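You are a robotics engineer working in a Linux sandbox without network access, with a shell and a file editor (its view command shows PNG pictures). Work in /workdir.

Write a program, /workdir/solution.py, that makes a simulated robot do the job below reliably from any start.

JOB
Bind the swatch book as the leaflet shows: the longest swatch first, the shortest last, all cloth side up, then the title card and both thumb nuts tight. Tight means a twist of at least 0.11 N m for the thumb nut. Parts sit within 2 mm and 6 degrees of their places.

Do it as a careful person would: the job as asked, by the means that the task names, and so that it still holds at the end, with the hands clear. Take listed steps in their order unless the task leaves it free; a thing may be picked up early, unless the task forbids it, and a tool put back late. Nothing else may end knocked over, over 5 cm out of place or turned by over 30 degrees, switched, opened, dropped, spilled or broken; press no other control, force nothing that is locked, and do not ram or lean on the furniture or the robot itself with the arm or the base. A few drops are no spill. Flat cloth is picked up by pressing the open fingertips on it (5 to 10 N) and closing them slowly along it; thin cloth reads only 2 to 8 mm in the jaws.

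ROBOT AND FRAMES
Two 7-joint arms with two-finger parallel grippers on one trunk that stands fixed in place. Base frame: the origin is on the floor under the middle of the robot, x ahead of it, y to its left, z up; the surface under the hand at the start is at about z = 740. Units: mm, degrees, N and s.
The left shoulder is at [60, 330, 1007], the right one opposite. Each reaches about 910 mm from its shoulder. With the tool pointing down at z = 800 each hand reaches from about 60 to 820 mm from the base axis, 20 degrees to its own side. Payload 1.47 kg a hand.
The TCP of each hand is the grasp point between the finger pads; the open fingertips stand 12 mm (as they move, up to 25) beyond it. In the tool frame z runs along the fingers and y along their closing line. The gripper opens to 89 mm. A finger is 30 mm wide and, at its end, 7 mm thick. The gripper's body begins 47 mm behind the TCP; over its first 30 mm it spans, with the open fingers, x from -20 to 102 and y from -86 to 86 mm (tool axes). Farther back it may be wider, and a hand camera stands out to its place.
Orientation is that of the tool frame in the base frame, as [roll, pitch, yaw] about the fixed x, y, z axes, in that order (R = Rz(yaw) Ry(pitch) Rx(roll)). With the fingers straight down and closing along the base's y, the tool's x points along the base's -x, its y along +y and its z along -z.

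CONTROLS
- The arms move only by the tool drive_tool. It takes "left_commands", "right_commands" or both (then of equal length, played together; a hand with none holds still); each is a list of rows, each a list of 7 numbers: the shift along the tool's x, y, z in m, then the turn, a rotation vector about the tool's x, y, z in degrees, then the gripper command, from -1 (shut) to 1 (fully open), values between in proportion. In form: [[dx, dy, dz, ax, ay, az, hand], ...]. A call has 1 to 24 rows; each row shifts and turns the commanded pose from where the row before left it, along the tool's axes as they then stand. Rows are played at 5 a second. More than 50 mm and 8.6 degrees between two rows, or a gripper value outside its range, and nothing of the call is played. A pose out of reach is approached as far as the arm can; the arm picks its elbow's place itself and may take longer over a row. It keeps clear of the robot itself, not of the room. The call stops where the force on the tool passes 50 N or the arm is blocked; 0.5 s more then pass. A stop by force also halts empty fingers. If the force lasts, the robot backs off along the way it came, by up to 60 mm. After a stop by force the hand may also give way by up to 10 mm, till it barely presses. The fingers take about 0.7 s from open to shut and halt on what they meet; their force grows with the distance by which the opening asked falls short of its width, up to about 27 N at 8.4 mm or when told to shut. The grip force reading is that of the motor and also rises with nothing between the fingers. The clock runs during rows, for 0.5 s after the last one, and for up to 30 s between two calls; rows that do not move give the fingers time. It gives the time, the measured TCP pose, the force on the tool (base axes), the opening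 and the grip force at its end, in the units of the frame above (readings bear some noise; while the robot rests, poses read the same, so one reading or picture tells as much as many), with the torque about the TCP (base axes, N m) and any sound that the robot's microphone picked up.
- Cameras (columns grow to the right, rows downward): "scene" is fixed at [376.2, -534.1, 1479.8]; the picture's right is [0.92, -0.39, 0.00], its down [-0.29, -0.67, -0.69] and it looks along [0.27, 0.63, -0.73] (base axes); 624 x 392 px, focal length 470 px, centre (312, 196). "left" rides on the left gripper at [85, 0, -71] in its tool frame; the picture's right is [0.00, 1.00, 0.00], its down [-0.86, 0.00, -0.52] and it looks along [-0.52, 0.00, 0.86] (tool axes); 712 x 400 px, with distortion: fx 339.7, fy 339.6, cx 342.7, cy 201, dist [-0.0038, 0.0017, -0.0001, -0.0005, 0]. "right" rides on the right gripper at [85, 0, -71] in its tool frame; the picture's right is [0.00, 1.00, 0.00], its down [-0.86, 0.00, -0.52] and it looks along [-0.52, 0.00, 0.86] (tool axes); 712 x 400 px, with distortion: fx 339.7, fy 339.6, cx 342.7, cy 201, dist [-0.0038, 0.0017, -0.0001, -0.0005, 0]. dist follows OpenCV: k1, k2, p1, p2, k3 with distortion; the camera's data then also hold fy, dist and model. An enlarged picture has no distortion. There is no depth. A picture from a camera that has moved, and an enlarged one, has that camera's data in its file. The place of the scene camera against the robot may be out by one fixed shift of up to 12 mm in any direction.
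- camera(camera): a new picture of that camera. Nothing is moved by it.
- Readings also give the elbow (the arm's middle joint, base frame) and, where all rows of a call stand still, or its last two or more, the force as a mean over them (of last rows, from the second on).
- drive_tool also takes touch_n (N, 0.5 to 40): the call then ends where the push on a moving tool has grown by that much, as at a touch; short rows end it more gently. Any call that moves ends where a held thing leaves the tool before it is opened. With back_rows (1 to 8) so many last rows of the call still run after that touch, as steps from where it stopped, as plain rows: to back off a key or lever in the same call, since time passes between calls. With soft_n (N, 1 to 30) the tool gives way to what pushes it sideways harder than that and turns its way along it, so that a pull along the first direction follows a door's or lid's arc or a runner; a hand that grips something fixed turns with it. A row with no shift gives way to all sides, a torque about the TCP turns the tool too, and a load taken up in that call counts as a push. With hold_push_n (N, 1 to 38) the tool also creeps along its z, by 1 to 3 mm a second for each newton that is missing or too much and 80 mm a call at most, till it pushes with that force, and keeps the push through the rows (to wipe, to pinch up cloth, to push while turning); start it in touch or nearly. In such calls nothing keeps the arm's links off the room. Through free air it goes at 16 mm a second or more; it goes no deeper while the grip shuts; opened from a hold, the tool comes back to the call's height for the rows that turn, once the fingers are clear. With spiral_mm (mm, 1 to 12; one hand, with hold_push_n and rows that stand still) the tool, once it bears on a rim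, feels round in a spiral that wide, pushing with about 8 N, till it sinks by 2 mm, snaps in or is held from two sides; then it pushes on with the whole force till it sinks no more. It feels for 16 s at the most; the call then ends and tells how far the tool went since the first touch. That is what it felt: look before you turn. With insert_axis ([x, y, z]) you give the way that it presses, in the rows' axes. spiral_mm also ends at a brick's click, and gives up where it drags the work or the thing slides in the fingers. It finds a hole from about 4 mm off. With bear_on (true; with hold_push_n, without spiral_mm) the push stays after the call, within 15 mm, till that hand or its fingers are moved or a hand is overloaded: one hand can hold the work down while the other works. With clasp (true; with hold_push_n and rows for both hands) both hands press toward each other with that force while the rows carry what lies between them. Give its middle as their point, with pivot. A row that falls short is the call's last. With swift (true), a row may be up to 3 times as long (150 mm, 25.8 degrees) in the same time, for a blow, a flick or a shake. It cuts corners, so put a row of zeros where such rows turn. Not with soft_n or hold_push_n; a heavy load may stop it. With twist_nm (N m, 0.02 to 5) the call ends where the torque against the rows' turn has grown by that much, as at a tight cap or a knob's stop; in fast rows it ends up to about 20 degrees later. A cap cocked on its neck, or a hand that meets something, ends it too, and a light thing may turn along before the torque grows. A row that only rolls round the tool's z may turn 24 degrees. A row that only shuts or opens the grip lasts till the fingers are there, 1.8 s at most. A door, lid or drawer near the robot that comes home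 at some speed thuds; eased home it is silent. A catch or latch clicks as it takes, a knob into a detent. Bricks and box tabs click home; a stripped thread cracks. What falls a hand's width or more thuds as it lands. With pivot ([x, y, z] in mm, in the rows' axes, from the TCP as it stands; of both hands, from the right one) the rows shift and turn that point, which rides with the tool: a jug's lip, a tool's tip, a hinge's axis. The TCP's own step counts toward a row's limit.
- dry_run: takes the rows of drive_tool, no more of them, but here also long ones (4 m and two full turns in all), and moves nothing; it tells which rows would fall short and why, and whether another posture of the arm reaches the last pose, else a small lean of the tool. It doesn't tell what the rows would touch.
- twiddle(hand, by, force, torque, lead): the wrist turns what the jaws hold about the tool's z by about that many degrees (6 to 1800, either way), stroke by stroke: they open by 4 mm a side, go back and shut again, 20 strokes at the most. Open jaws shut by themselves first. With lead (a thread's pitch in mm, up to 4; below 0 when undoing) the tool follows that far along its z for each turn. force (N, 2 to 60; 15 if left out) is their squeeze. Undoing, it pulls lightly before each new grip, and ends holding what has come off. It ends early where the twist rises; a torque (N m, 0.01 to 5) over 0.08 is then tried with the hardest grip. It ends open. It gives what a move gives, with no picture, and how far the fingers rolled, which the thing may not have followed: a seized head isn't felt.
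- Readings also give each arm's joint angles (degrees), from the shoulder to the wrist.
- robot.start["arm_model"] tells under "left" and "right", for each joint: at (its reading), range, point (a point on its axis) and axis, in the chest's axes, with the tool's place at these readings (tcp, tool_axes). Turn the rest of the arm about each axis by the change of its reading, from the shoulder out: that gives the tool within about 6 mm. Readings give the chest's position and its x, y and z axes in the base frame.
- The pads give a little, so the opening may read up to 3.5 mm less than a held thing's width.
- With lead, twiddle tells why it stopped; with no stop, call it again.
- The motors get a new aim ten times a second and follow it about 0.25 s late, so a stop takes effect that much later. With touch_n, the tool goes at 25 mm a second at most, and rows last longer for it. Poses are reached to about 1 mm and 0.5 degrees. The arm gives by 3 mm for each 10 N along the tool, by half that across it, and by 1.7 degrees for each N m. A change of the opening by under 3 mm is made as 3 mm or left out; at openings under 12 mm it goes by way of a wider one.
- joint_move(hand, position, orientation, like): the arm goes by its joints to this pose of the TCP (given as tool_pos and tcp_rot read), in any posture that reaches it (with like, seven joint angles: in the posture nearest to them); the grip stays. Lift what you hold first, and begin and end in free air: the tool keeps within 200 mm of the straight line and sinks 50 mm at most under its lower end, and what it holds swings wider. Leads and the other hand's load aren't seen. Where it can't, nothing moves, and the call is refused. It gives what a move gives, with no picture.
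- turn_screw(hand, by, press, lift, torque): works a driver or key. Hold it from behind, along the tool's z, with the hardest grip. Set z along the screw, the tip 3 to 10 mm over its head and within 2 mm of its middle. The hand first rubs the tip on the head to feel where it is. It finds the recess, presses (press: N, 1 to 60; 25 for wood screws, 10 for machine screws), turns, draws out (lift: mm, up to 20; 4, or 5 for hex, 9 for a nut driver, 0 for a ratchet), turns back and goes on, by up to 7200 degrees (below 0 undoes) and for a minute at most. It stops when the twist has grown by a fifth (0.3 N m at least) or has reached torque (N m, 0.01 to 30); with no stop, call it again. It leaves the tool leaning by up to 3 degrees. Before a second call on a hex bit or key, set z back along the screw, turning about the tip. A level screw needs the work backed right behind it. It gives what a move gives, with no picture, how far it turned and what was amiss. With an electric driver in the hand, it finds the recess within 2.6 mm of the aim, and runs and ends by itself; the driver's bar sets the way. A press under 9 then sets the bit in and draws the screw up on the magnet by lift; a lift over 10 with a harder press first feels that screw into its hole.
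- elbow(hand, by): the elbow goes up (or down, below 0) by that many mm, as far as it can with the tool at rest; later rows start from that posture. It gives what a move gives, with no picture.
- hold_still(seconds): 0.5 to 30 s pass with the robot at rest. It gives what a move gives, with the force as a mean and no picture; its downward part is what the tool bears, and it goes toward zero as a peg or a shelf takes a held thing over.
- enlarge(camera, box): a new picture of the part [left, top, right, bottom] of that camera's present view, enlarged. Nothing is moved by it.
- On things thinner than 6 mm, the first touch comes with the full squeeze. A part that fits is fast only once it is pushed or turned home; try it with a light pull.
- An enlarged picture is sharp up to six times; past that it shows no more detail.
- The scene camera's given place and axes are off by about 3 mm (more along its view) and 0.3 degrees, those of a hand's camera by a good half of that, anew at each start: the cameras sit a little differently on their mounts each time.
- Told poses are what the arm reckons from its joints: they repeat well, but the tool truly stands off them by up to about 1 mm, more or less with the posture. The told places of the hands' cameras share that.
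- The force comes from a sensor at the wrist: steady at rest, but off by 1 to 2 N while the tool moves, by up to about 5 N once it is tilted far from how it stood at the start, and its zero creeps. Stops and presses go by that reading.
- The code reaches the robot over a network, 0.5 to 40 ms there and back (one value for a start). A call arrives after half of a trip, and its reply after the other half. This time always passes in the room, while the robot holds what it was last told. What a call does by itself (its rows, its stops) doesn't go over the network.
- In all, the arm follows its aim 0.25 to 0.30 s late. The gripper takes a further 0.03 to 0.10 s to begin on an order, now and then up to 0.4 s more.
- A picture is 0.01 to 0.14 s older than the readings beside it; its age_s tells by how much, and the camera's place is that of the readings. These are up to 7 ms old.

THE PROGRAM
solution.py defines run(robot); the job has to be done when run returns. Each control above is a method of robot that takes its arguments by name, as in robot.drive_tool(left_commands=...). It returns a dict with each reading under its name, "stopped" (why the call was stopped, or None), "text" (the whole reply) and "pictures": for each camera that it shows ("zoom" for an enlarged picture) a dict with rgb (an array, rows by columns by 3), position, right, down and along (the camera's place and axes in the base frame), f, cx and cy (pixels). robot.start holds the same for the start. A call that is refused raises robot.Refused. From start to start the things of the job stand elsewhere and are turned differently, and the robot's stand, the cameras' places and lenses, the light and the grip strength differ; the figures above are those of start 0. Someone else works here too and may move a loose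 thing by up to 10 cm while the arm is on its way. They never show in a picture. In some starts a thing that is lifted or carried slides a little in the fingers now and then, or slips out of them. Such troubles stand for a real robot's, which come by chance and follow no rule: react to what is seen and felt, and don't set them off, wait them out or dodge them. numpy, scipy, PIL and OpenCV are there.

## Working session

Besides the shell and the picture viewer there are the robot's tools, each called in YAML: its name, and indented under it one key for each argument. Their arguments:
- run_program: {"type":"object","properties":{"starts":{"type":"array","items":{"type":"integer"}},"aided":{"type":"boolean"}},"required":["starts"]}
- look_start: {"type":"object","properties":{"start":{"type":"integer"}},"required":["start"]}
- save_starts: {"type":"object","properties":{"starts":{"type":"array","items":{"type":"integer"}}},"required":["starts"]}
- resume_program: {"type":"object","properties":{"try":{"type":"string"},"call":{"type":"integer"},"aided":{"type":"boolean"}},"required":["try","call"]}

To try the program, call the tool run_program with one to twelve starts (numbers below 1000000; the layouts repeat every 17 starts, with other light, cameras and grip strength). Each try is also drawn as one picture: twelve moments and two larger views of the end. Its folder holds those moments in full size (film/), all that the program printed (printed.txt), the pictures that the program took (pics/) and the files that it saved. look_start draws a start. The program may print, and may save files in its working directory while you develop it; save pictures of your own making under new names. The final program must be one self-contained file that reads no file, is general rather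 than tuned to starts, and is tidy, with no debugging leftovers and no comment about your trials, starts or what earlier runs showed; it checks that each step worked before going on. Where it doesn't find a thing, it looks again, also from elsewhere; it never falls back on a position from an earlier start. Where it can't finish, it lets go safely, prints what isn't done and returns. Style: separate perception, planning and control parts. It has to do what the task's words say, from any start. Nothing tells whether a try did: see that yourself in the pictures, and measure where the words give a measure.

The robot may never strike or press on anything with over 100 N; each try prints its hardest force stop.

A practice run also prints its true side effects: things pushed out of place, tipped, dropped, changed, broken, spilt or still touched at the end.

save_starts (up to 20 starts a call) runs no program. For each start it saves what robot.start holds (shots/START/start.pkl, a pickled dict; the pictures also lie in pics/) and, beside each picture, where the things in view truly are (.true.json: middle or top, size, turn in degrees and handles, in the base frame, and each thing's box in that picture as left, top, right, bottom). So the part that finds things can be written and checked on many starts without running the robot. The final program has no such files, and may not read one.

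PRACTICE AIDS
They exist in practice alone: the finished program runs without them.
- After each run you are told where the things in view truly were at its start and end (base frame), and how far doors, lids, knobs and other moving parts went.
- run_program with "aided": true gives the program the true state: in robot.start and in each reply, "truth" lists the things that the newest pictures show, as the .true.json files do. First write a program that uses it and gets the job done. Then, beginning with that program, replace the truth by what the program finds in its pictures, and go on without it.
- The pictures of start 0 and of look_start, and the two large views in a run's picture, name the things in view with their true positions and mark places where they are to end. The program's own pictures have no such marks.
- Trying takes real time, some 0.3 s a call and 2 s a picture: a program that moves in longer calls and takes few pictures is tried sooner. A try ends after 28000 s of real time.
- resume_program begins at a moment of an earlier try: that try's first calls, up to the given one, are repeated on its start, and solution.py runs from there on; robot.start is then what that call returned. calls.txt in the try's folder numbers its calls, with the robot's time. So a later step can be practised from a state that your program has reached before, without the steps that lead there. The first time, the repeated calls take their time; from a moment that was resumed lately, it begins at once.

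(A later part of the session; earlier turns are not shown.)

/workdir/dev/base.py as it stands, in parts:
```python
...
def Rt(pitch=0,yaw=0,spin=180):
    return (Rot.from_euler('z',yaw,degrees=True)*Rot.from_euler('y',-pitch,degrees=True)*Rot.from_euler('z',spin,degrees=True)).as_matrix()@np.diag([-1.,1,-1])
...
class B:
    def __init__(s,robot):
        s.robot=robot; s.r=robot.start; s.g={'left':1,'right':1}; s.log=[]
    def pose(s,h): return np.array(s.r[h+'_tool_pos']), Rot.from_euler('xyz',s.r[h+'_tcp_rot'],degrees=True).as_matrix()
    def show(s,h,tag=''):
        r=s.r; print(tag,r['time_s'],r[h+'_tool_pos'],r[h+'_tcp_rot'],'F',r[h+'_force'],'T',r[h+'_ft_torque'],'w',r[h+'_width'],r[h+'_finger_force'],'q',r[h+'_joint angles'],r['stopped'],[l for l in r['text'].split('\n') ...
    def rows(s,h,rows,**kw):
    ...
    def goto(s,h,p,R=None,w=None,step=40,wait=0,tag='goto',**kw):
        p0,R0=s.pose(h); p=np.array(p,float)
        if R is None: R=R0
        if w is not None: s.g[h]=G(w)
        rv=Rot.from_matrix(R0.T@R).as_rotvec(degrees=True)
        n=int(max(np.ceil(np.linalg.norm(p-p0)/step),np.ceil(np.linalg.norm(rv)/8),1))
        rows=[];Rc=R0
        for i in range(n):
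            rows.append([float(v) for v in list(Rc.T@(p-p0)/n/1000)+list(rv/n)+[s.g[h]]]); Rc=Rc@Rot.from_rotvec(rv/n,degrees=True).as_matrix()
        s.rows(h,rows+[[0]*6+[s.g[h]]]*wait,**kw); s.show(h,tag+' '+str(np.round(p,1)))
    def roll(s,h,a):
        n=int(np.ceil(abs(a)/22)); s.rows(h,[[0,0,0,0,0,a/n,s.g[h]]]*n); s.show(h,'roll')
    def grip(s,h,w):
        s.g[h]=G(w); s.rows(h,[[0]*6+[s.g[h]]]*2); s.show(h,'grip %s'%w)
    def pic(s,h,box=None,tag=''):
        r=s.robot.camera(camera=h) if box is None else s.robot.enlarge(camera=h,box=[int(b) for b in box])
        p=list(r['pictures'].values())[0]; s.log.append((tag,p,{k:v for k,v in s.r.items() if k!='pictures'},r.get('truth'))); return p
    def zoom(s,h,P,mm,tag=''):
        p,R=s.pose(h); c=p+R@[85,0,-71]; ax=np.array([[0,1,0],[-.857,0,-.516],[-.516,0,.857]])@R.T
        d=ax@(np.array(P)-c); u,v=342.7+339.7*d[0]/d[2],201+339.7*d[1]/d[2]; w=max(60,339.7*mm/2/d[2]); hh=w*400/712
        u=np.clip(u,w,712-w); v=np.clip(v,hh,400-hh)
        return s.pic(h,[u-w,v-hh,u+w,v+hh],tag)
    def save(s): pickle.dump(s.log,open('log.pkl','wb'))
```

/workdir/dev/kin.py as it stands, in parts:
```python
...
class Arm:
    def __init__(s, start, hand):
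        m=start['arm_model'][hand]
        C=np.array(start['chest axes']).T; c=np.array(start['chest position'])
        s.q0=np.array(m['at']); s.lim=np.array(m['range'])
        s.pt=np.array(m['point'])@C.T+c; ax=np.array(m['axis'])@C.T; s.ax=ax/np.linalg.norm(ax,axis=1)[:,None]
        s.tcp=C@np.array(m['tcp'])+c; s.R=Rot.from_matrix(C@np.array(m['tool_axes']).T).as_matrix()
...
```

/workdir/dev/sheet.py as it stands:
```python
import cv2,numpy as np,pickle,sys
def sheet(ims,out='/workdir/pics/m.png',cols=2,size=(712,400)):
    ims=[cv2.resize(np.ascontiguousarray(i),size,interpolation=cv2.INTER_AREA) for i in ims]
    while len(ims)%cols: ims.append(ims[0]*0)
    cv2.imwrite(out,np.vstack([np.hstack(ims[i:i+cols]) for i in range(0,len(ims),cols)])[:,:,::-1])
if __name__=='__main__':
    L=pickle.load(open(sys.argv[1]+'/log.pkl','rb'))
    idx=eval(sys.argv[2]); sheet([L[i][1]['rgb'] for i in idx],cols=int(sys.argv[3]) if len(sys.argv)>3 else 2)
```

```bash
cd /workdir; grep -E "^rz" runs/006_start0/printed.txt | cut -c1-100;  grep -o "'text': '[^']*'" runs/006_start0/printed.txt; python3 - <<'EOF'
s=open('dev/base.py').read()
s=s.replace("s.log=[]\n","s.log=[]; s.aim={h:s.pose(h) for h in s.g}\n",1)
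s=s.replace("p0,R0=s.pose(h); p=np.array(p,float)","p0,R0=s.aim[h]; p=np.array(p,float)")
s=s.replace("s.show(h,tag+' '+str(np.round(p,1)))","""s.show(h,tag+' '+str(np.round(p,1)))
        if s.r['stopped']:
            d=(p-p0)/np.linalg.norm(p-p0); p=p0+d*(d@(s.pose(h)[0]-p0))
        s.aim[h]=(p,R)""")
s=s.replace("s.show(h,'roll')","s.show(h,'roll'); s.aim[h]=(s.aim[h][0],s.aim[h][1]@Rot.from_euler('z',a,degrees=True).as_matrix())")
s=s.replace("r['stopped'],[l for","(r['stopped'] or '')[:60],[l for").replace("'truth'))","'truth','stopped'))")
open('dev/base.py','w').write(s)
EOF
cat > dev/e3.py <<'EOF'
def run(robot):
    b=B(robot); h='left'
    b.roll(h,-180); b.roll('right',-180)
    b.goto('right',[350,-430,1000],Rt(0))
    for p in ([450,500,980],[620,500,980],[620,230,980],[450,230,980]):
        b.goto(h,p,Rt(20),wait=1); b.pic(h,tag='survey')
    b.goto(h,[350,480,1000],Rt(0))
    for p in ([450,-300,980],[620,-300,980],[620,-30,980],[450,-30,980]):
        b.goto('right',p,Rt(20),wait=1); b.pic('right',tag='survey')
    b.goto('right',[350,-430,1000],Rt(0))
    for i,(lean,yaw) in enumerate([(0,0),(0,.2),(0,.4),(0,.6),(0,.8),(0,1),(10,0),(10,.3),(10,.6),(20,0),(20.2,0),(20.4,0),(20.6,0)]):
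        b.goto(h,[640+i*2.0,134+i,850-i],Rt(lean,yaw),wait=2,tag='Q %s %s'%(lean,yaw))
    # red card
    a=np.radians(2); u=np.array([np.cos(a),np.sin(a),0]); holes=np.array([634,-68,760.])+85*u
    lean=20; R=Rt(lean,2); e=21.2
    corner=R@[-15,0,e]; g=holes-55*u+[0,0,-6]-corner
    b.goto(h,g+[0,0,70],R,w=72,wait=2); b.pic(h,tag='red')
    b.goto(h,g+[0,0,15],R); b.goto(h,g,R,step=4,touch_n=4)
    b.grip(h,0); b.pic(h,tag='gripped')
    b.goto(h,g+[0,0,45],R,step=15,wait=2); b.pic(h,tag='lifted'); b.zoom(h,holes+[0,0,45],90,'liftedz')
    b.pic('scene',[250,150,420,320],'scene')
    Rb=Rt(lean,0); gb=np.array([715-55,134,754+36.])-Rb@[-15,0,e]
    b.goto(h,gb+[-25,0,9],Rb,step=30,wait=2); b.pic(h,tag='hover'); b.zoom(h,[702,134,795],90,'hoverz')
    b.goto(h,gb,Rb,step=10,wait=2); b.zoom(h,[715,134,795],90,'over')
    b.goto(h,gb-[0,0,42],Rb,step=2,touch_n=3); b.zoom(h,[715,134,770],110,'down')
    b.grip(h,72); b.goto(h,gb+[0,0,20],Rb,step=15,wait=2); b.pic(h,tag='placed');b.zoom(h,[715,134,770],110,'down')
    b.goto(h,[600,-68,880],Rt(20),w=89,wait=2); b.pic(h,tag='riser')
    b.save()
EOF
cat dev/base.py dev/e3.py > solution.py
```

```text
rz [677.2, 132.6, 831.1] [-179.7, -30.3, -0.4] [21.8, 30.3, -5.1, 110.3, -32.0, 12.4, 47.5]
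rz [677.3, 132.8, 831.1] [-179.7, -30.3, -1.0] [21.4, 30.3, -4.7, 110.4, -32.0, 12.2, 46.8]
rz [677.3, 132.7, 831.2] [-179.7, -30.3, -0.9] [21.4, 30.3, -4.7, 110.4, -32.0, 12.2, 46.8]
rz [677.3, 132.7, 831.2] [-179.7, -30.3, -0.9] [21.4, 30.3, -4.7, 110.4, -32.0, 12.2, 46.8]
rz [677.3, 132.7, 831.2] [-179.7, -30.3, -0.9] [21.4, 30.3, -4.7, 110.4, -32.0, 12.2, 46.8]
rz [677.3, 132.7, 831.2] [-179.7, -30.3, -0.9] [21.4, 30.3, -4.7, 110.4, -32.0, 12.2, 46.8]
rz [677.3, 132.7, 831.2] [-179.7, -30.3, -0.9] [21.4, 30.3, -4.7, 110.4, -32.0, 12.2, 46.8]
rz [677.2, 132.6, 831.1] [-179.7, -30.3, -1.5] [21.0, 30.3, -4.3, 110.5, -31.9, 12.0, 46.1]
'text': 'left hand would fall short: row 1 (row 1: the arm is stretched; short by 14.0 mm and 0.0 degrees; no clear posture reaches the last pose from here)'
'text': 'every row is in reach'
```

run_program:
  starts: [0]
  aided: true

```text
start 0: the program ran to its end; ended at 60 s after 57 calls; force stops 0; side effects: none; picture: runs/007_start0/film.png
truly, at the start (base frame, mm): red swatch middle [634.0, -68.0, 758.0], turned -88.0 degrees; green swatch middle [642.0, 426.0, 758.0], turned -91.0 degrees; cream swatch middle [640.0, 244.0, 758.0], turned -89.0 degrees; blue swatch middle [628.0, -247.0, 758.0], turned -88.0 degrees; yellow swatch middle [626.0, 25.0, 758.0], turned -91.0 degrees; purple swatch middle [624.0, 514.0, 758.0], turned -89.0 degrees; teal swatch middle [622.0, -157.0, 758.0], turned -88.0 degrees; orange swatch middle [575.0, 335.0, 758.0], turned -91.0 degrees; pink swatch middle [713.0, 334.0, 758.0], turned -89.0 degrees; title card middle [762.0, 24.0, 758.0], turned -90.0 degrees; thumb nut middle [750.0, -123.0, 756.0], turned -96.0 degrees; thumb nut middle [765.0, -22.0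, 756.0], turned 91.0 degrees; book back middle [628.0, 134.0, 770.0], turned -90.0 degrees; swatch work board middle [659.0, 134.0, 748.0], turned -90.0 degrees
truly, at the end (base frame, mm): red swatch middle [630.0, 134.0, 754.0], turned -90.0 degrees; green swatch middle [642.0, 426.0, 758.0], turned -91.0 degrees; cream swatch middle [640.0, 244.0, 758.0], turned -89.0 degrees; blue swatch middle [628.0, -247.0, 758.0], turned -88.0 degrees; yellow swatch middle [626.0, 25.0, 758.0], turned -91.0 degrees; teal swatch middle [622.0, -157.0, 758.0], turned -88.0 degrees; orange swatch middle [575.0, 335.0, 758.0], turned -91.0 degrees; pink swatch middle [713.0, 334.0, 758.0], turned -89.0 degrees; title card middle [762.0, 24.0, 758.0], turned -90.0 degrees; thumb nut middle [750.0, -123.0, 756.0], turned -96.0 degrees; thumb nut middle [765.0, -22.0, 756.0], turned 91.0 degrees; book back middle [628.0, 134.0, 770.0], turned -90.0 degrees; swatch work board middle [659.0, 134.0, 748.0], turned -90.0 degrees; swatch book leaflet middle [932.0, 146.0, 873.0], turned -91.0 degrees
26.0, 9.9]  []
Q 20.2 0 [660. 144. 840.] 40.1 [660.7, 144.4, 839.7] [-180.0, -19.8, -0.2] F [0.4, 0.6, 0.4] T [-0.09, 0.08, -0.03] w 88.8 0.1 q [43.8, 31.2, -27.3, 107.8, 14.8, 26.0, 9.7]  []
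Q 20.4 0 [662. 145. 839.] 41.2 [662.6, 145.7, 838.9] [179.8, -20.3, -0.1] F [0.3, 0.5, 0.6] T [-0.08, 0.06, -0.03] w 88.8 0.1 q [43.3, 31.3, -27.0, 107.9, 15.2, 25.2, 9.3]  []
Q 20.6 0 [664. 146. 838.] 42.4 [664.6, 146.4, 837.8] [-179.7, -20.4, -0.2] F [0.2, 0.5, 0.4] T [-0.08, 0.05, -0.04] w 88.8 0.1 q [43.6, 31.8, -27.3, 107.5, 14.8, 25.1, 9.7]  []
goto [670.8 -66.7 849.1] 44.5 [671.0, -66.7, 847.8] [-179.9, -20.2, 1.9] F [0.3, 0.7, 0.3] T [-0.1, 0.05, -0.04] w 72.0 0.0 q [54.7, 51.4, -28.7, 72.2, 12.7, 44.8, 33.0]  []
goto [670.8 -66.7 794.1] 45.5 [671.6, -66.4, 794.5] [-180.0, -20.1, 1.9] F [0.5, 0.6, 0.9] T [-0.1, 0.09, -0.03] w 72.0 0.0 q [53.6, 56.0, -27.0, 72.9, 13.6, 39.6, 33.3]  []
goto [670.8 -66.7 779.1] 46.9 [671.0, -65.9, 778.4] [-179.9, -20.0, 1.9] F [0.4, 0.7, 0.6] T [-0.09, 0.08, -0.03] w 72.0 0.1 q [53.3, 57.5, -26.5, 72.8, 13.8, 38.2, 33.4]  []
grip 0 48.5 [671.0, -65.9, 778.5] [-179.9, -20.0, 1.9] F [0.3, 0.6, 0.8] T [-0.08, 0.13, -0.04] w 58.0 26.9 q [53.3, 57.5, -26.5, 72.8, 13.8, 38.2, 33.4]  []
goto [670.8 -66.7 824.1] 50.1 [670.9, -66.1, 823.7] [-179.9, -20.0, 1.9] F [0.4, 0.6, 0.2] T [-0.09, 0.07, -0.04] w 58.0 27.0 q [53.9, 53.2, -27.4, 72.8, 12.5, 42.4, 33.4]  []
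goto [641.8 134.  824.1] 52.5 [641.9, 133.9, 823.3] [180.0, -20.0, -0.2] F [0.4, 0.5, 0.4] T [-0.08, 0.07, -0.03] w 58.0 27.1 q [46.5, 30.9, -27.7, 111.8, 15.0, 22.4, 11.4]  []
goto [666.8 134.  815.1] 54.1 [666.9, 134.4, 814.6] [-180.0, -20.1, -0.2] F [0.3, 0.6, 0.3] T [-0.09, 0.06, -0.03] w 58.0 26.9 q [42.9, 35.3, -25.6, 105.8, 16.3, 23.7, 9.8]  []
goto [666.8 134.  773.1] 55.6 [667.1, 134.4, 810.3] [-180.0, -20.0, -0.2] F [0.5, 0.4, 0.4] T [-0.06, 0.09, -0.03] w 58.0 27.3 q [42.6, 35.8, -25.2, 105.7, 16.5, 23.3, 9.7] stopped in row 5 (left hand): the force on the tool changed  []
grip 72 56.8 [667.1, 134.3, 810.4] [-180.0, -20.0, -0.2] F [0.4, 0.4, 0.6] T [-0.05, 0.08, -0.02] w 72.0 0.1 q [42.6, 35.8, -25.2, 105.7, 16.5, 23.3, 9.8]  []
goto [666.8 134.  835.1] 58.1 [667.0, 134.7, 835.5] [-180.0, -20.0, -0.2] F [0.3, 0.6, 0.3] T [-0.1, 0.06, -0.03] w 72.0 0.2 q [43.7, 33.1, -26.8, 105.6, 14.9, 26.2, 10.6]  []
goto [600. -68. 880.] 60.3 [600.3, -67.9, 879.4] [-179.9, -20.1, -0.2] F [0.4, 0.6, 0.5] T [-0.09, 0.08, -0.04] w 88.8 0.0 q [63.3, 37.1, -29.8, 91.0, 6.9, 40.3, 36.3]  []
```

```bash
cd /workdir; D=$(ls -d runs/*start0 | tail -1); cut -c1-230 $D/printed.txt | sed -n '3,30p'; python3 dev/sheet.py $D "[0,1,2,5,6,7,9,11,12,13,14,15,16,17,19]" 3
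```

```text
goto [ 350. -430. 1000.] 6.0 [195.7, -136.1, 999.9] [-179.8, -0.4, -93.1] F [0.1, -0.2, 0.0] T [0.04, 0.03, 0.0] w 88.8 0.0 q [148.9, -94.4, -39.6, 143.4, -48.0, 121.7, -144.3]  []
goto [450. 500. 980.] 8.6 [450.6, 500.6, 979.7] [-179.9, -20.0, -0.1] F [0.3, 0.4, 0.4] T [-0.07, 0.06, -0.03] w 88.8 0.2 q [4.1, -24.2, -29.3, 142.0, -5.1, 41.1, -21.7]  []
goto [620. 500. 980.] 10.3 [620.3, 499.8, 979.6] [-179.8, -20.0, -0.1] F [0.2, 0.3, 0.4] T [-0.05, 0.04, -0.02] w 88.8 0.1 q [10.6, 10.3, -30.8, 110.3, 17.0, 43.0, -29.7]  []
goto [620. 230. 980.] 12.7 [620.3, 229.6, 979.4] [-179.8, -20.0, -0.1] F [0.2, 0.6, 0.3] T [-0.09, 0.04, -0.04] w 88.8 0.1 q [29.1, 5.8, -18.4, 115.0, -3.3, 39.9, 13.2]  []
goto [450. 230. 980.] 14.4 [449.9, 230.4, 979.5] [-179.8, -20.1, -0.1] F [0.4, 0.6, 0.3] T [-0.08, 0.07, -0.04] w 88.8 0.0 q [31.6, -27.6, -14.0, 146.5, -18.9, 42.6, 29.9]  []
goto [ 350.  480. 1000.] 16.4 [350.1, 480.3, 999.8] [-180.0, 0.0, -0.2] F [-0.1, -0.4, 0.5] T [0.03, -0.01, 0.0] w 88.8 0.1 q [20.4, -39.0, -38.0, 137.8, -23.6, 75.9, -5.0]  []
goto [ 450. -300.  980.] 18.1 [320.1, -242.2, 979.4] [179.8, -19.8, -93.1] F [0.2, -0.2, 0.3] T [0.05, 0.03, -0.01] w 88.8 0.1 q [139.7, -97.2, -46.6, 132.2, -56.2, 145.3, -164.0]  []
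goto [ 620. -300.  980.] 19.5 [313.9, -359.4, 979.9] [179.9, -19.7, -93.1] F [0.4, -0.1, 0.2] T [0.02, 0.05, -0.02] w 88.8 0.1 q [125.2, -107.5, -37.0, 138.4, -54.7, 156.6, -175.4]  ["right hand out of reach, approached as far as 
goto [620. -30. 980.] 20.3 [314.9, -359.2, 979.6] [179.9, -19.8, -93.0] F [0.3, -0.4, 0.2] T [0.06, 0.04, -0.02] w 88.8 0.0 q [125.4, -107.5, -37.1, 138.3, -54.9, 156.7, -175.4]  ["right hand out of reach, approached as far as the
goto [450. -30. 980.] 22.1 [324.0, -189.0, 979.5] [179.9, -20.0, -93.1] F [0.2, -0.4, 0.4] T [0.08, 0.03, -0.02] w 88.8 0.1 q [146.5, -91.8, -51.0, 127.2, -58.3, 140.6, -162.0]  []
goto [ 350. -430. 1000.] 24.8 [-61.8, -71.8, 998.9] [-180.0, -0.7, -93.0] F [0.4, -0.3, 0.5] T [0.05, 0.06, 0.0] w 88.8 0.0 q [152.2, -44.1, -28.6, 143.7, -19.5, 77.9, -131.8]  ["right hand out of reach, approached as far as the a
Q 0 0 [640. 134. 850.] 28.2 [640.9, 133.6, 849.5] [-179.9, 0.1, -0.1] F [0.0, 0.1, 0.1] T [-0.01, 0.0, 0.0] w 88.8 0.1 q [37.8, 36.9, -24.6, 88.4, 16.9, 58.6, 8.5]  []
Q 0 0.2 [642. 135. 849.] 29.3 [642.4, 135.1, 848.7] [-179.9, 0.1, -0.1] F [0.0, -0.1, 0.3] T [0.0, 0.0, 0.0] w 88.8 0.1 q [37.5, 37.2, -24.6, 88.1, 17.0, 58.6, 8.3]  []
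Q 0 0.4 [644. 136. 848.] 30.5 [644.8, 136.4, 847.4] [-179.9, 0.1, 0.4] F [0.1, -0.2, 0.2] T [0.02, 0.01, 0.0] w 88.8 0.1 q [37.2, 37.6, -24.6, 87.6, 17.2, 58.6, 8.6]  []
Q 0 0.6 [646. 137. 847.] 31.6 [646.8, 137.1, 846.4] [-179.9, 0.1, 0.4] F [0.0, -0.1, 0.0] T [0.02, 0.0, 0.0] w 88.8 0.0 q [37.0, 38.0, -24.5, 87.2, 17.3, 58.7, 8.5]  []
Q 0 0.8 [648. 138. 846.] 32.8 [648.6, 138.8, 845.5] [-179.9, 0.1, 0.9] F [0.0, -0.2, 0.0] T [0.03, 0.01, -0.01] w 88.8 0.1 q [36.7, 38.4, -24.5, 86.8, 17.4, 58.8, 8.7]  []
Q 0 1 [650. 139. 845.] 33.9 [650.4, 139.3, 844.2] [-179.9, 0.1, 0.9] F [0.0, -0.4, 0.1] T [0.05, 0.0, 0.0] w 88.8 0.0 q [36.5, 38.8, -24.4, 86.3, 17.5, 58.9, 8.6]  []
Q 10 0 [652. 140. 844.] 35.3 [651.9, 140.5, 843.6] [179.9, -10.0, 0.1] F [0.1, 0.2, 0.2] T [-0.04, 0.03, -0.01] w 88.8 0.0 q [40.9, 33.1, -26.0, 99.1, 15.9, 42.0, 8.8]  []
Q 10 0.3 [654. 141. 843.] 36.4 [654.9, 141.8, 842.2] [179.9, -10.0, 0.1] F [0.0, 0.3, 0.4] T [-0.05, 0.01, -0.01] w 88.8 0.1 q [40.5, 33.6, -25.9, 98.5, 16.0, 42.1, 8.6]  []
Q 10 0.6 [656. 142. 842.] 37.6 [656.3, 142.3, 841.3] [179.9, -10.0, 0.6] F [0.1, 0.1, 0.4] T [-0.02, 0.02, -0.01] w 88.8 0.1 q [40.4, 34.0, -25.9, 98.1, 16.1, 42.2, 9.0]  []
Q 20 0 [658. 143. 841.] 38.9 [658.9, 143.8, 840.9] [-180.0, -19.8, -0.2] F [0.4, 0.4, 0.3] T [-0.06, 0.06, -0.03] w 88.8 0.0 q [44.1, 30.8, -27.5, 108.2, 14.7, 26.0, 9.9]  []
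Q 20.2 0 [660. 144. 840.] 40.1 [660.7, 144.4, 839.7] [-180.0, -19.8, -0.2] F [0.4, 0.6, 0.4] T [-0.09, 0.08, -0.03] w 88.8 0.1 q [43.8, 31.2, -27.3, 107.8, 14.8, 26.0, 9.7]  []
Q 20.4 0 [662. 145. 839.] 41.2 [662.6, 145.7, 838.9] [179.8, -20.3, -0.1] F [0.3, 0.5, 0.6] T [-0.08, 0.06, -0.03] w 88.8 0.1 q [43.3, 31.3, -27.0, 107.9, 15.2, 25.2, 9.3]  []
Q 20.6 0 [664. 146. 838.] 42.4 [664.6, 146.4, 837.8] [-179.7, -20.4, -0.2] F [0.2, 0.5, 0.4] T [-0.08, 0.05, -0.04] w 88.8 0.1 q [43.6, 31.8, -27.3, 107.5, 14.8, 25.1, 9.7]  []
goto [670.8 -66.7 849.1] 44.5 [671.0, -66.7, 847.8] [-179.9, -20.2, 1.9] F [0.3, 0.7, 0.3] T [-0.1, 0.05, -0.04] w 72.0 0.0 q [54.7, 51.4, -28.7, 72.2, 12.7, 44.8, 33.0]  []
goto [670.8 -66.7 794.1] 45.5 [671.6, -66.4, 794.5] [-180.0, -20.1, 1.9] F [0.5, 0.6, 0.9] T [-0.1, 0.09, -0.03] w 72.0 0.0 q [53.6, 56.0, -27.0, 72.9, 13.6, 39.6, 33.3]  []
goto [670.8 -66.7 779.1] 46.9 [671.0, -65.9, 778.4] [-179.9, -20.0, 1.9] F [0.4, 0.7, 0.6] T [-0.09, 0.08, -0.03] w 72.0 0.1 q [53.3, 57.5, -26.5, 72.8, 13.8, 38.2, 33.4]  []
grip 0 48.5 [671.0, -65.9, 778.5] [-179.9, -20.0, 1.9] F [0.3, 0.6, 0.8] T [-0.08, 0.13, -0.04] w 58.0 26.9 q [53.3, 57.5, -26.5, 72.8, 13.8, 38.2, 33.4]  []
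```

View /workdir/pics/m.png

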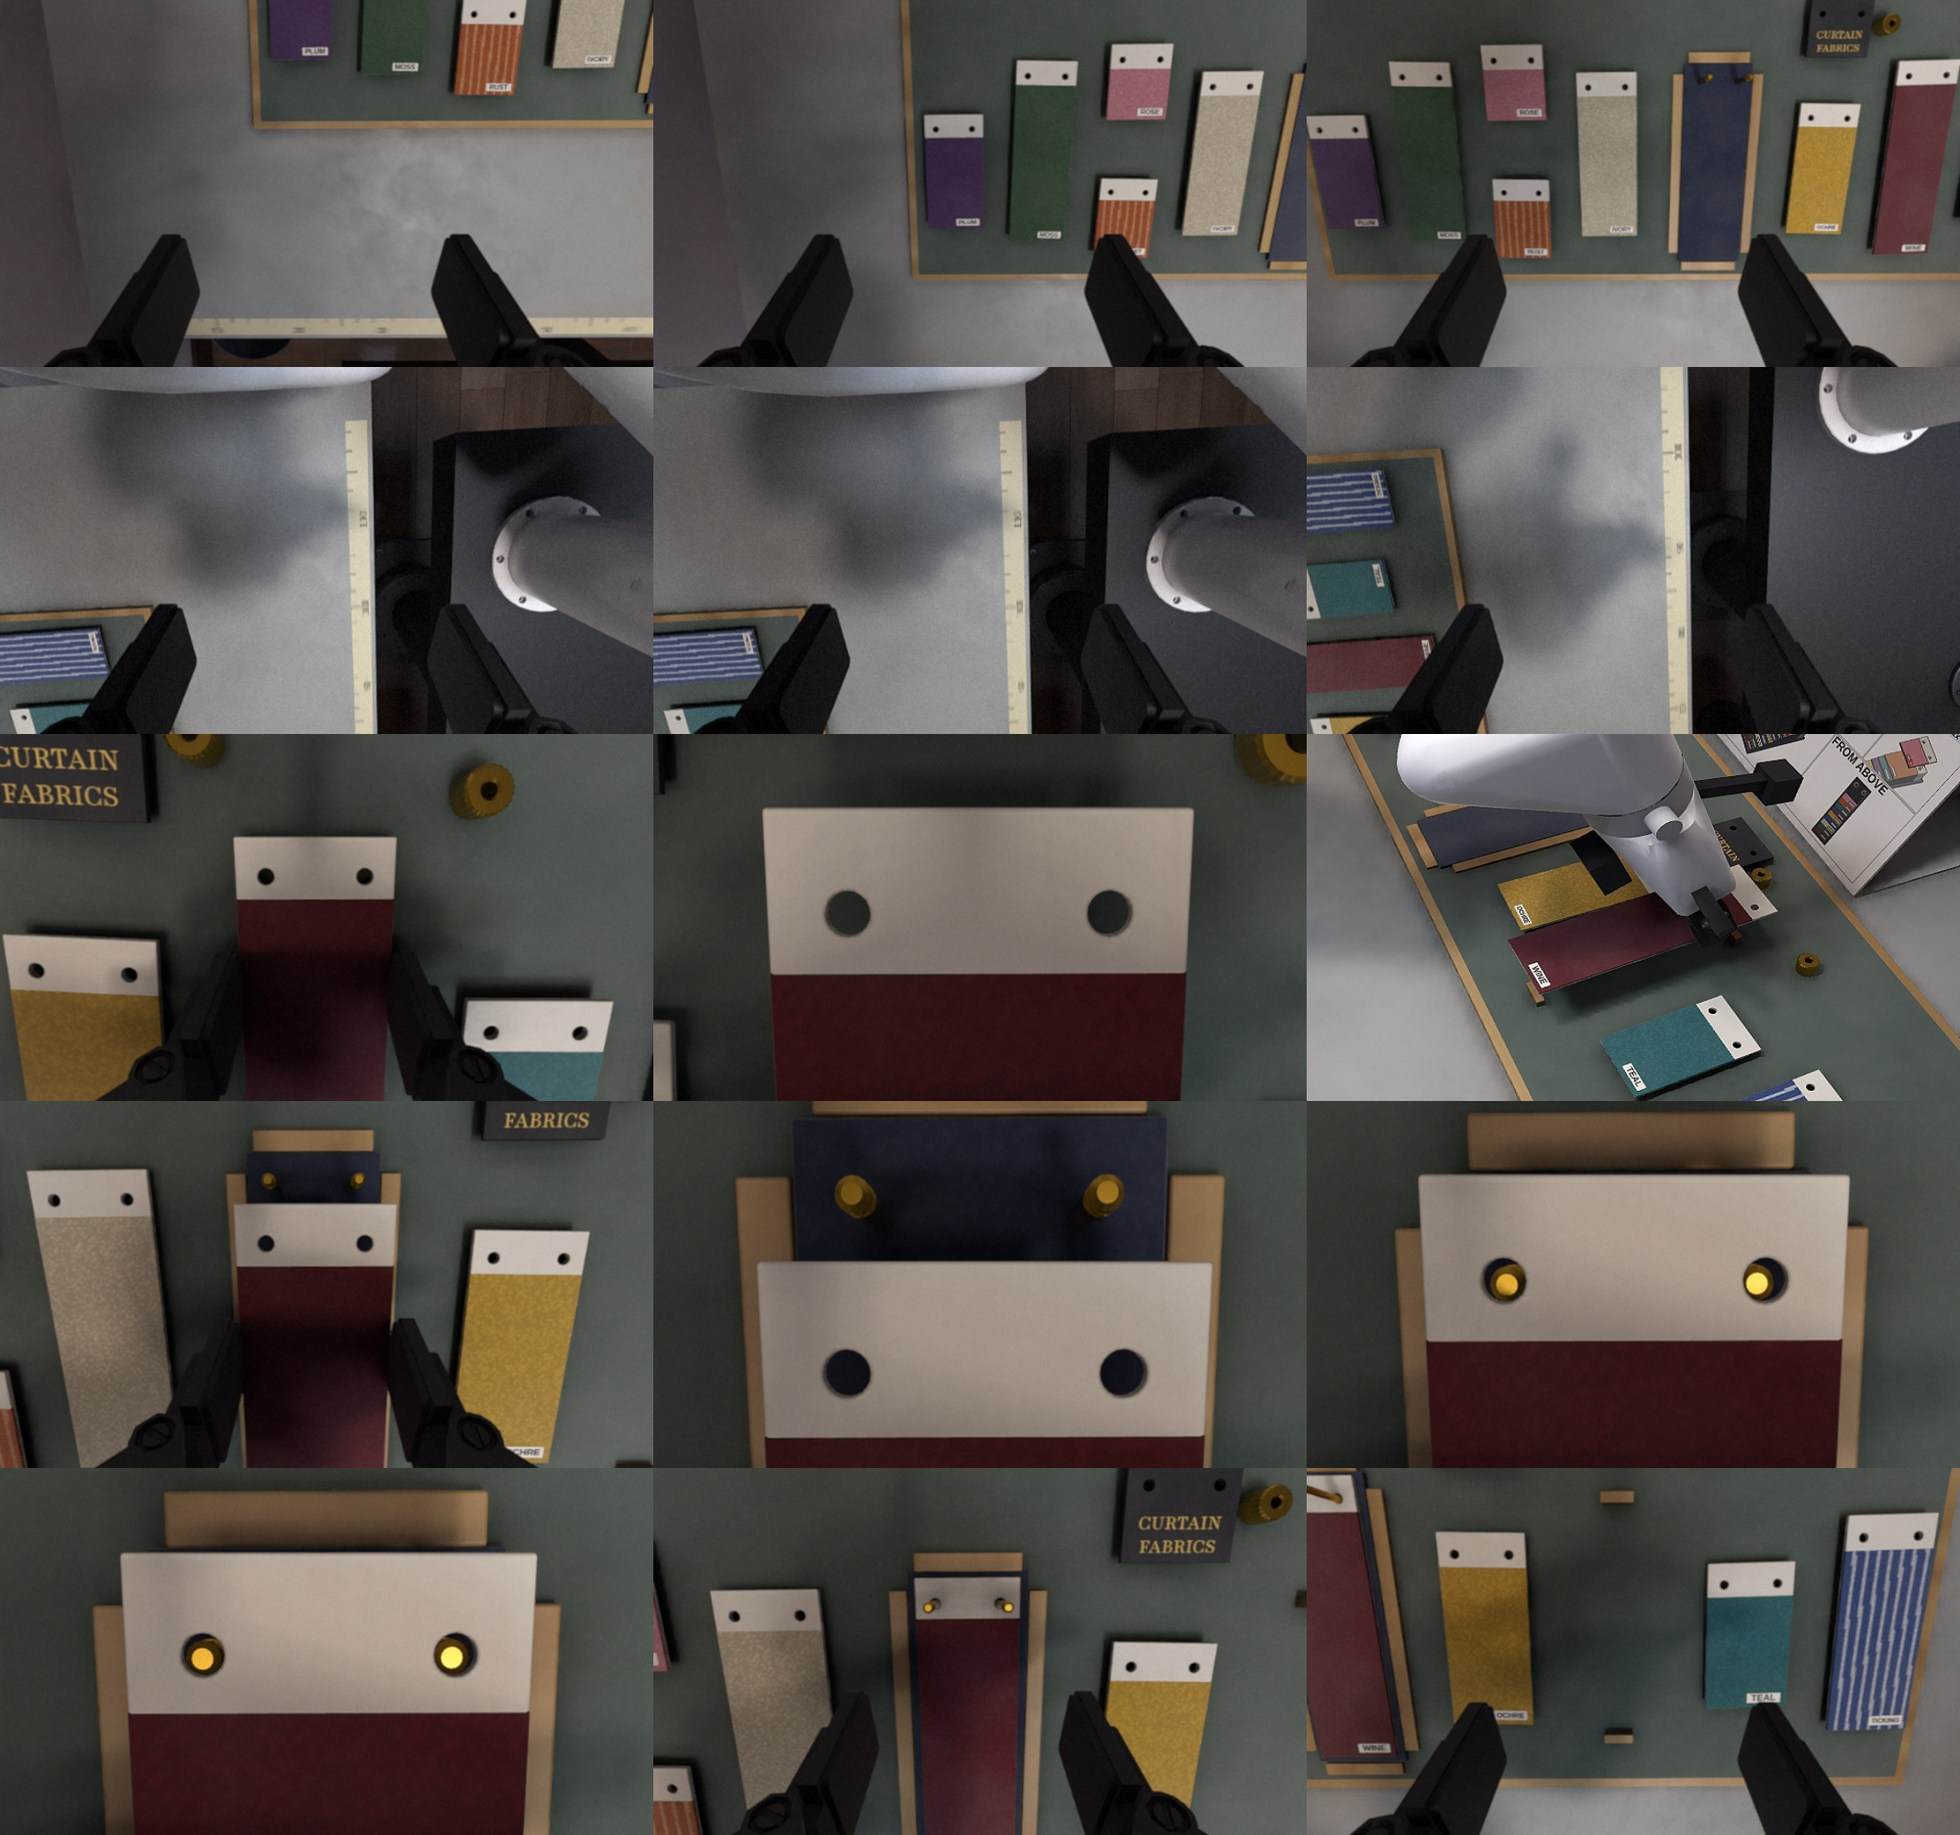

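```bash
cd /workdir; mkdir -p src; cat > src/a_head.py <<'EOF'
"""Binds the swatch book: swatches from the longest to the shortest, the title card, two thumb nuts.

Parts of this file:
  dimensions   of the parts and of the gripper
  perception   finds cards, posts, nuts and the leaflet in the hand cameras' pictures
  planning     chooses the hand, the grip and the places to look from and to put things down
  control      moves the arms
  the job      the steps, each with its check and its remedy

Lengths are in mm and angles in degrees. A pose is a 4 x 4 matrix in the base frame.
"""
from dataclasses import dataclass, field
from itertools import combinations, product

import cv2
import numpy as np
from scipy import ndimage
from scipy.spatial import ConvexHull
from scipy.spatial.transform import Rotation

# ======================================================================================
# Dimensions
# ======================================================================================

# A card's frame lies on its top face midway between the holes: x to the header's end, z up.
SWATCHES = 9
CARD_WIDTH, CARD_THICKNESS = 58.0, 3.0
HEADER_END, CLOTH_START = 14.0, -9.0
HOLE_SPACING, HOLE_RADIUS = 36.0, 3.05
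TITLE_LENGTH, TITLE_TEXT = 52.0, -24.5

# The book's frame lies midway between the tips of the posts, turned like the cards on them.
POST_HEIGHT = 38.0
POST_PROFILE = ((1.35, 0.0), (2.5, -2.0), (2.5, -8.0))        # (radius, height) of the tip
BACK_SPAN, BACK_WIDTH, BACK_THICKNESS = (-191.0, 17.0), 68.0, 3.5
RAIL_WIDTH, RAIL_HEIGHT = 8.5, 5.0
BOARD_MIDDLE, BOARD_SIZE, BOARD_THICKNESS = -56.0, (320.0, 860.0), 9.0
BLOCK_HEIGHT = 8.0                                            # the cards wait on small blocks
LEAFLET_WIDTH, LEAFLET_LENGTH, LEAFLET_LEAN = 420.0, 297.0, 27.0

# A nut's frame lies in its middle, z along its bore.
NUT_RADIUS, NUT_HEIGHT, NUT_MOUTH = 8.5, 14.0, 3.6
NUT_PROFILE = ((7.5, 7.0), (8.35, 6.0), (8.35, -6.0), (7.5, -7.0))

TABLE_ABOUT = 740.0
HANDS = ("left", "right")
OPEN = 88.9
FINGER_HALF_WIDTH, FINGER_THICKNESS = 15.0, 7.0
CAMERA_PLACE = np.array([85.0, 0.0, -71.0])
UP = np.array([0.0, 0.0, 1.0])


def tip_reach(opening):
    """How far the fingertips stand beyond the TCP; the fingers swing on 55 mm links."""
    return np.sqrt(55.0 ** 2 - (opening / 2 - 9.0) ** 2) - 29.85


def gripper_boxes(opening):
    """The gripper as boxes (low corner, high corner) in the tool frame."""
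    inner, tip, half = opening / 2, tip_reach(opening), FINGER_HALF_WIDTH
    one_side = [((-half, inner, tip - 18), (half, inner + FINGER_THICKNESS, tip)),
                ((-half, inner, tip - 36), (half, inner + 13, tip - 18)),
                ((-half, inner, tip - 62), (half, inner + 28, tip - 36)),
                ((-20, 0, -77), (20, inner + 42, -47))]
    other_side = [((lo[0], -hi[1], lo[2]), (hi[0], -lo[1], hi[2])) for lo, hi in one_side]
    body = [((-38, -52, -160), (38, 52, -77)), ((60, -20, -110), (108, 20, -47))]
    return np.array(one_side + other_side + body, float)


# ======================================================================================
# Poses
# ======================================================================================

def unit(v):
    return v / (np.linalg.norm(v, axis=-1, keepdims=True) + 1e-12)


def shift(x=0.0, y=0.0, z=0.0):
    pose = np.eye(4)
    pose[:3, 3] = x, y, z
    return pose


def turn(x=0.0, y=0.0, z=0.0):
    """A turn given as a rotation vector."""
    pose = np.eye(4)
    pose[:3, :3] = Rotation.from_rotvec([x, y, z], degrees=True).as_matrix()
    return pose


def level_pose(point, heading=0.0):
    return shift(*point) @ turn(z=heading)


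def inverse(pose):
    return np.linalg.inv(pose)


def carry(pose, points):
    """Points given in the pose's own axes, in the axes that the pose is given in."""
    return np.asarray(points, float) @ pose[:3, :3].T + pose[:3, 3]


def raised(pose, height):
    return shift(z=height) @ pose


def heading_of(direction):
    return np.degrees(np.arctan2(direction[1], direction[0]))


def angle_between(a, b):
    return np.degrees(np.arccos(np.clip(unit(a) @ unit(b), -1, 1)))


def rotation_vector(pose):
    return Rotation.from_matrix(pose[:3, :3]).as_rotvec(degrees=True)


def swing(a, b):
    """The shortest turn that takes direction a to direction b."""
    return turn(*unit(np.cross(a, b)) * angle_between(a, b))


def distance(a, b):
    return np.linalg.norm(a[:3, 3] - b[:3, 3])


def corners(low, high):
    return np.array(list(product(*zip(low, high))), float)


EOF
cat > src/b_fit.py <<'EOF'
# ======================================================================================
# Perception: pictures and the fitting of edges
# ======================================================================================

class View:
    """A hand camera's picture with its geometry. Channels: red, green, blue, brassiness."""

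    def __init__(self, picture, tool, opening, mount_error=np.zeros(3)):
        self.tool = tool
        self.axes = np.array([picture["right"], picture["down"], picture["along"]], float)
        self.eye = np.array(picture["position"], float) + tool[:3, :3] @ mount_error
        self.focal = np.array([picture["f"], picture.get("fy", picture["f"])], float)
        self.centre = np.array([picture["cx"], picture["cy"]], float)
        self.distortion = np.array(picture.get("dist", np.zeros(5)), float)
        rgb = cv2.GaussianBlur(np.asarray(picture["rgb"], np.float32), (0, 0), 0.6)
        brass = (rgb[..., 0] - rgb[..., 2]) / (rgb[..., 0] + rgb[..., 2] + 12)
        self.image = np.dstack([rgb, brass])
        self.free = np.ones(brass.shape, np.uint8)
        self.free[:2] = self.free[-2:] = self.free[:, :2] = self.free[:, -2:] = 0
        if opening is not None:
            for low, high in gripper_boxes(opening)[:8]:
                self.paint(self.free, carry(tool, corners(low - 1, high + 1)), 0)

    def depth(self, points):
        return (points - self.eye) @ self.axes[2]

    def project(self, points):
        local = (points - self.eye) @ self.axes.T
        flat = np.clip(local[..., :2] / np.maximum(local[..., 2:], 1.0), -3, 3)
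        x, y = flat[..., 0], flat[..., 1]
        k1, k2, p1, p2, k3 = self.distortion
        r2 = x * x + y * y
        radial = 1 + r2 * (k1 + r2 * (k2 + r2 * k3))
        bent = np.stack([x * radial + 2 * p1 * x * y + p2 * (r2 + 2 * x * x),
                         y * radial + p1 * (r2 + 2 * y * y) + 2 * p2 * x * y], -1)
        return bent * self.focal + self.centre

    def at_height(self, pixel, z):
        """Where the ray of a pixel passes the height z."""
        ray = np.append((np.asarray(pixel) - self.centre) / self.focal, 1.0) @ self.axes
        return self.eye + ray * (z - self.eye[2]) / min(ray[2], -1e-3)

    def paint(self, mask, points, value):
        outline = cv2.convexHull(np.round(self.project(points)).astype(np.int32))
        cv2.fillConvexPoly(mask, outline, value)

    def sample(self, pixels):
        """The channels at a table of pixels, and which of them the gripper leaves in sight."""
        pixels = np.ascontiguousarray(pixels, np.float32)
        values = cv2.remap(self.image, pixels, None, cv2.INTER_LINEAR, borderMode=cv2.BORDER_REPLICATE)
        return values, cv2.remap(self.free, pixels, None, cv2.INTER_NEAREST) > 0

    def shows(self, points):
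        return self.sample(self.project(np.reshape(points, (1, -1, 3))))[1][0]

    def flatten(self, plane, xs, ys):
        """The picture as it lies in a pose's xy plane: rows along xs, columns along ys."""
        grid = np.stack(np.broadcast_arrays(xs[:, None], ys[None, :], 0.0), -1)
        return self.sample(self.project(carry(plane, grid)))


@dataclass
class Edge:
    """A run of points on a thing's edge, with the thing on its left when seen from the camera."""
    points: np.ndarray
    cue: str               # the thing is "lighter", "darker" or more "brass", or just another "colour"
    wall: float = 0.0      # the depth of the side face under the edge, which blurs it where it shows
    weight: float = 1.0


@dataclass
class Fit:
    pose: np.ndarray
    support: float         # the share of the model's edges that the picture bears out


def straight(a, b, z=0.0, step=1.5):
    count = max(4, int(np.hypot(b[0] - a[0], b[1] - a[1]) / step))
    return np.linspace((*a, z), (*b, z), count)


def ring(radius, z=0.0, y=0.0, count=24):
    angles = np.arange(count) * 2 * np.pi / count
    return np.stack([radius * np.cos(angles), y + radius * np.sin(angles), np.full(count, z)], -1)


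def silhouette(view, pose, profile, y=0.0, count=48):
    """The outline of a convex turned part, as points on it."""
    points = np.vstack([ring(radius, z, y, 48) for radius, z in profile])
    pixels = view.project(carry(pose, points))
    order = ConvexHull(pixels, qhull_options="QJ").vertices[::-1]
    order = np.append(order, order[0])
    length = np.append(0, np.cumsum(np.linalg.norm(np.diff(pixels[order], axis=0), axis=1)))
    stations = np.linspace(0, length[-1], count, endpoint=False)
    return np.stack([np.interp(stations, length, points[order, axis]) for axis in range(3)], -1)


def edge_strength(profiles, cue):
    """How strongly the profiles, which run from inside to outside, change as the cue says."""
    change = profiles[:, :-2] - profiles[:, 2:]
    if cue == "brass":
        return 2 * change[..., 3]
    level = profiles[..., :3].mean(axis=(1, 2))[:, None] + 12
    if cue == "colour":
        return np.linalg.norm(change[..., :3], axis=-1) / np.sqrt(3) / level
    return change[..., :3].mean(-1) / level * (1 if cue == "lighter" else -1)


def edge_normals(view, pose, edge):
    pixels = view.project(carry(pose, edge.points))
    along = unit(np.gradient(pixels, axis=0))
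    return pixels, np.stack([-along[:, 1], along[:, 0]], -1)


def trace_edge(view, pose, edge, reach):
    """Seeks the edge across its expected line. For each point: the point, its normal, the pixel found,
    the edge's strength there, the width in which the side face shows, and the edge's weight."""
    pixels, normals = edge_normals(view, pose, edge)
    steps = np.arange(-reach - 2, reach + 3)
    profiles, seen = view.sample(pixels[:, None] + steps[None, :, None] * normals[:, None])
    profiles = ndimage.uniform_filter1d(profiles, 3, axis=0, mode="nearest")
    strength = edge_strength(profiles, edge.cue)
    nearness = np.exp(-0.5 * (steps[2:-2] / reach) ** 2)
    peak = np.argmax(strength[:, 1:-1] * nearness, axis=1) + 1
    before, best, after = (strength[np.arange(len(peak)), peak + i] for i in (-1, 0, 1))
    offset = steps[peak + 1] + np.clip(0.5 * (after - before) / np.maximum(2 * best - before - after, 1e-6), -1, 1)
    foot = view.project(carry(pose, edge.points - edge.wall * UP))
    face = np.maximum(((foot - pixels) * normals).sum(1), 0)
    best = np.where(seen.all(1), best, np.nan)
    return edge.points, normals, pixels + offset[:, None] * normals, best, face, np.full(len(peak), edge.weight)


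def slide_to_edges(view, edges, pose, span):
    """Shifts the pose across the line of sight, by up to span pixels, to where its edges show best."""
    steps = np.linspace(-span, span, 2 * min(int(span), 20) + 1)
    shifts = np.array(list(product(steps, steps)))
    across = np.array([-1, 0, 1]) * max(1.5, steps[1] - steps[0])
    score = np.zeros(len(shifts))
    for edge in edges:
        for pixel, normal in list(zip(*edge_normals(view, pose, edge)))[::2]:
            profiles, seen = view.sample(pixel + shifts[:, None] + across[None, :, None] * normal)
            score += edge.weight * seen.all(1) * np.tanh(2 * edge_strength(profiles, edge.cue)[:, 0])
    best = shifts[np.argmax(score)] / view.focal * view.depth(pose[:3, 3])
    return shift(*best @ view.axes[:2]) @ pose


def fit_edges(view, model, start, reach=2.0, search=0.0, loose=(20, 20, 20, 10, 10, 10)):
    """Moves a model from its start pose onto the picture's edges. loose tells how uncertain the start is,
    along and about its own axes; search is how far off it may be, reach how far its edges may be then."""
    scale = view.focal[0] / view.depth(start[:3, 3])
    if scale <= 0:
        return Fit(start, 0.0)
    pose = slide_to_edges(view, model(view, start), start, search * scale) if search else start
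    loose = np.array(loose, float)
    noise = max(0.35, 0.06 * scale)
    nudges = [shift(*0.1 * axis) for axis in np.eye(3)] + [turn(*0.1 * axis) for axis in np.eye(3)]
    for share in (1.0, 0.6, 0.35, 0.2):
        pixels_wide = int(max(2, share * reach * scale))
        traces = [trace_edge(view, pose, edge, pixels_wide) for edge in model(view, pose)]
        points, normals, found, strength, face, weight = (np.concatenate(part) for part in zip(*traces))
        seen = np.isfinite(strength)
        strength = np.nan_to_num(strength)
        trust = weight * np.clip(strength / 0.1, 0, 1) ** 2 / (1 + (face / (2 * noise)) ** 2)

        def misses(trial):
            return ((found - view.project(carry(trial, points))) * normals).sum(1)

        for spread in (0.5 * pixels_wide, 0.25 * pixels_wide, 0.1 * pixels_wide):
            miss = misses(pose)
            slopes = np.stack([(miss - misses(pose @ nudge)) / 0.1 for nudge in nudges], -1)
            weights = trust / (1 + (miss / max(spread, noise)) ** 2) / (3 * noise) ** 2
            drift = inverse(start) @ pose
            drift = np.append(drift[:3, 3], rotation_vector(drift))
            step = np.linalg.solve(slopes.T @ (slopes * weights[:, None]) + np.diag(loose ** -2),
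                                   slopes.T @ (miss * weights) - drift / loose ** 2)
            pose = pose @ shift(*step[:3]) @ turn(*step[3:])
    miss = misses(pose)
    borne_out = (strength > 0.04) & (miss > -3 * noise) & (miss < 3 * noise + face)
    return Fit(pose, weight[borne_out].sum() / max(weight[seen].sum(), 0.7 * weight.sum()))


EOF
cat > dev/t_finger.py <<'EOF'
import pickle,sys
exec(open('src/a_head.py').read()+open('src/b_fit.py').read())
sys.path.insert(0,'dev'); from sheet import sheet
ims=[]
for i in range(6):
    s=pickle.load(open(f'shots/{i}/start.pkl','rb')); h='left' if i%2 else 'right'
    T=np.eye(4); T[:3,3]=s[h+'_tool_pos']; T[:3,:3]=Rotation.from_euler('xyz',s[h+'_tcp_rot'],degrees=True).as_matrix()
    v=View(s['pictures'][h],T,s[h+'_width'])
    print(np.round(T[:3,:3].T@(v.eye-T[:3,3]),2),np.round(v.axes@T[:3,:3],3).ravel())
    im=(255*(s['pictures'][h]['rgb']/255.)**0.6).astype(np.uint8)
    c,_=cv2.findContours(v.free,cv2.RETR_LIST,cv2.CHAIN_APPROX_NONE); cv2.drawContours(im,c,-1,(255,0,0),1)
    ims.append(im[220:,40:660])
sheet(ims,cols=1,size=(1240,360))
EOF
python3 dev/t_finger.py
```

```text
[ 85.1   0.3 -70.6] [-0.001  1.     0.001 -0.857 -0.    -0.516 -0.516 -0.001  0.857]
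[ 85.6  -0.2 -70.6] [-0.001  1.    -0.    -0.856 -0.001 -0.517 -0.517  0.     0.856]
[ 85.52  -0.35 -70.35] [ 0.     1.     0.001 -0.855  0.    -0.518 -0.518 -0.001  0.855]
[ 84.98   0.45 -70.45] [-0.001  1.    -0.001 -0.857 -0.001 -0.516 -0.516  0.     0.857]
[ 84.8    0.28 -70.6 ] [-0.002  1.    -0.001 -0.856 -0.003 -0.516 -0.516 -0.     0.856]
[ 85.5   -0.42 -70.2 ] [ 0.001  1.     0.001 -0.856  0.001 -0.517 -0.517 -0.     0.856]
```

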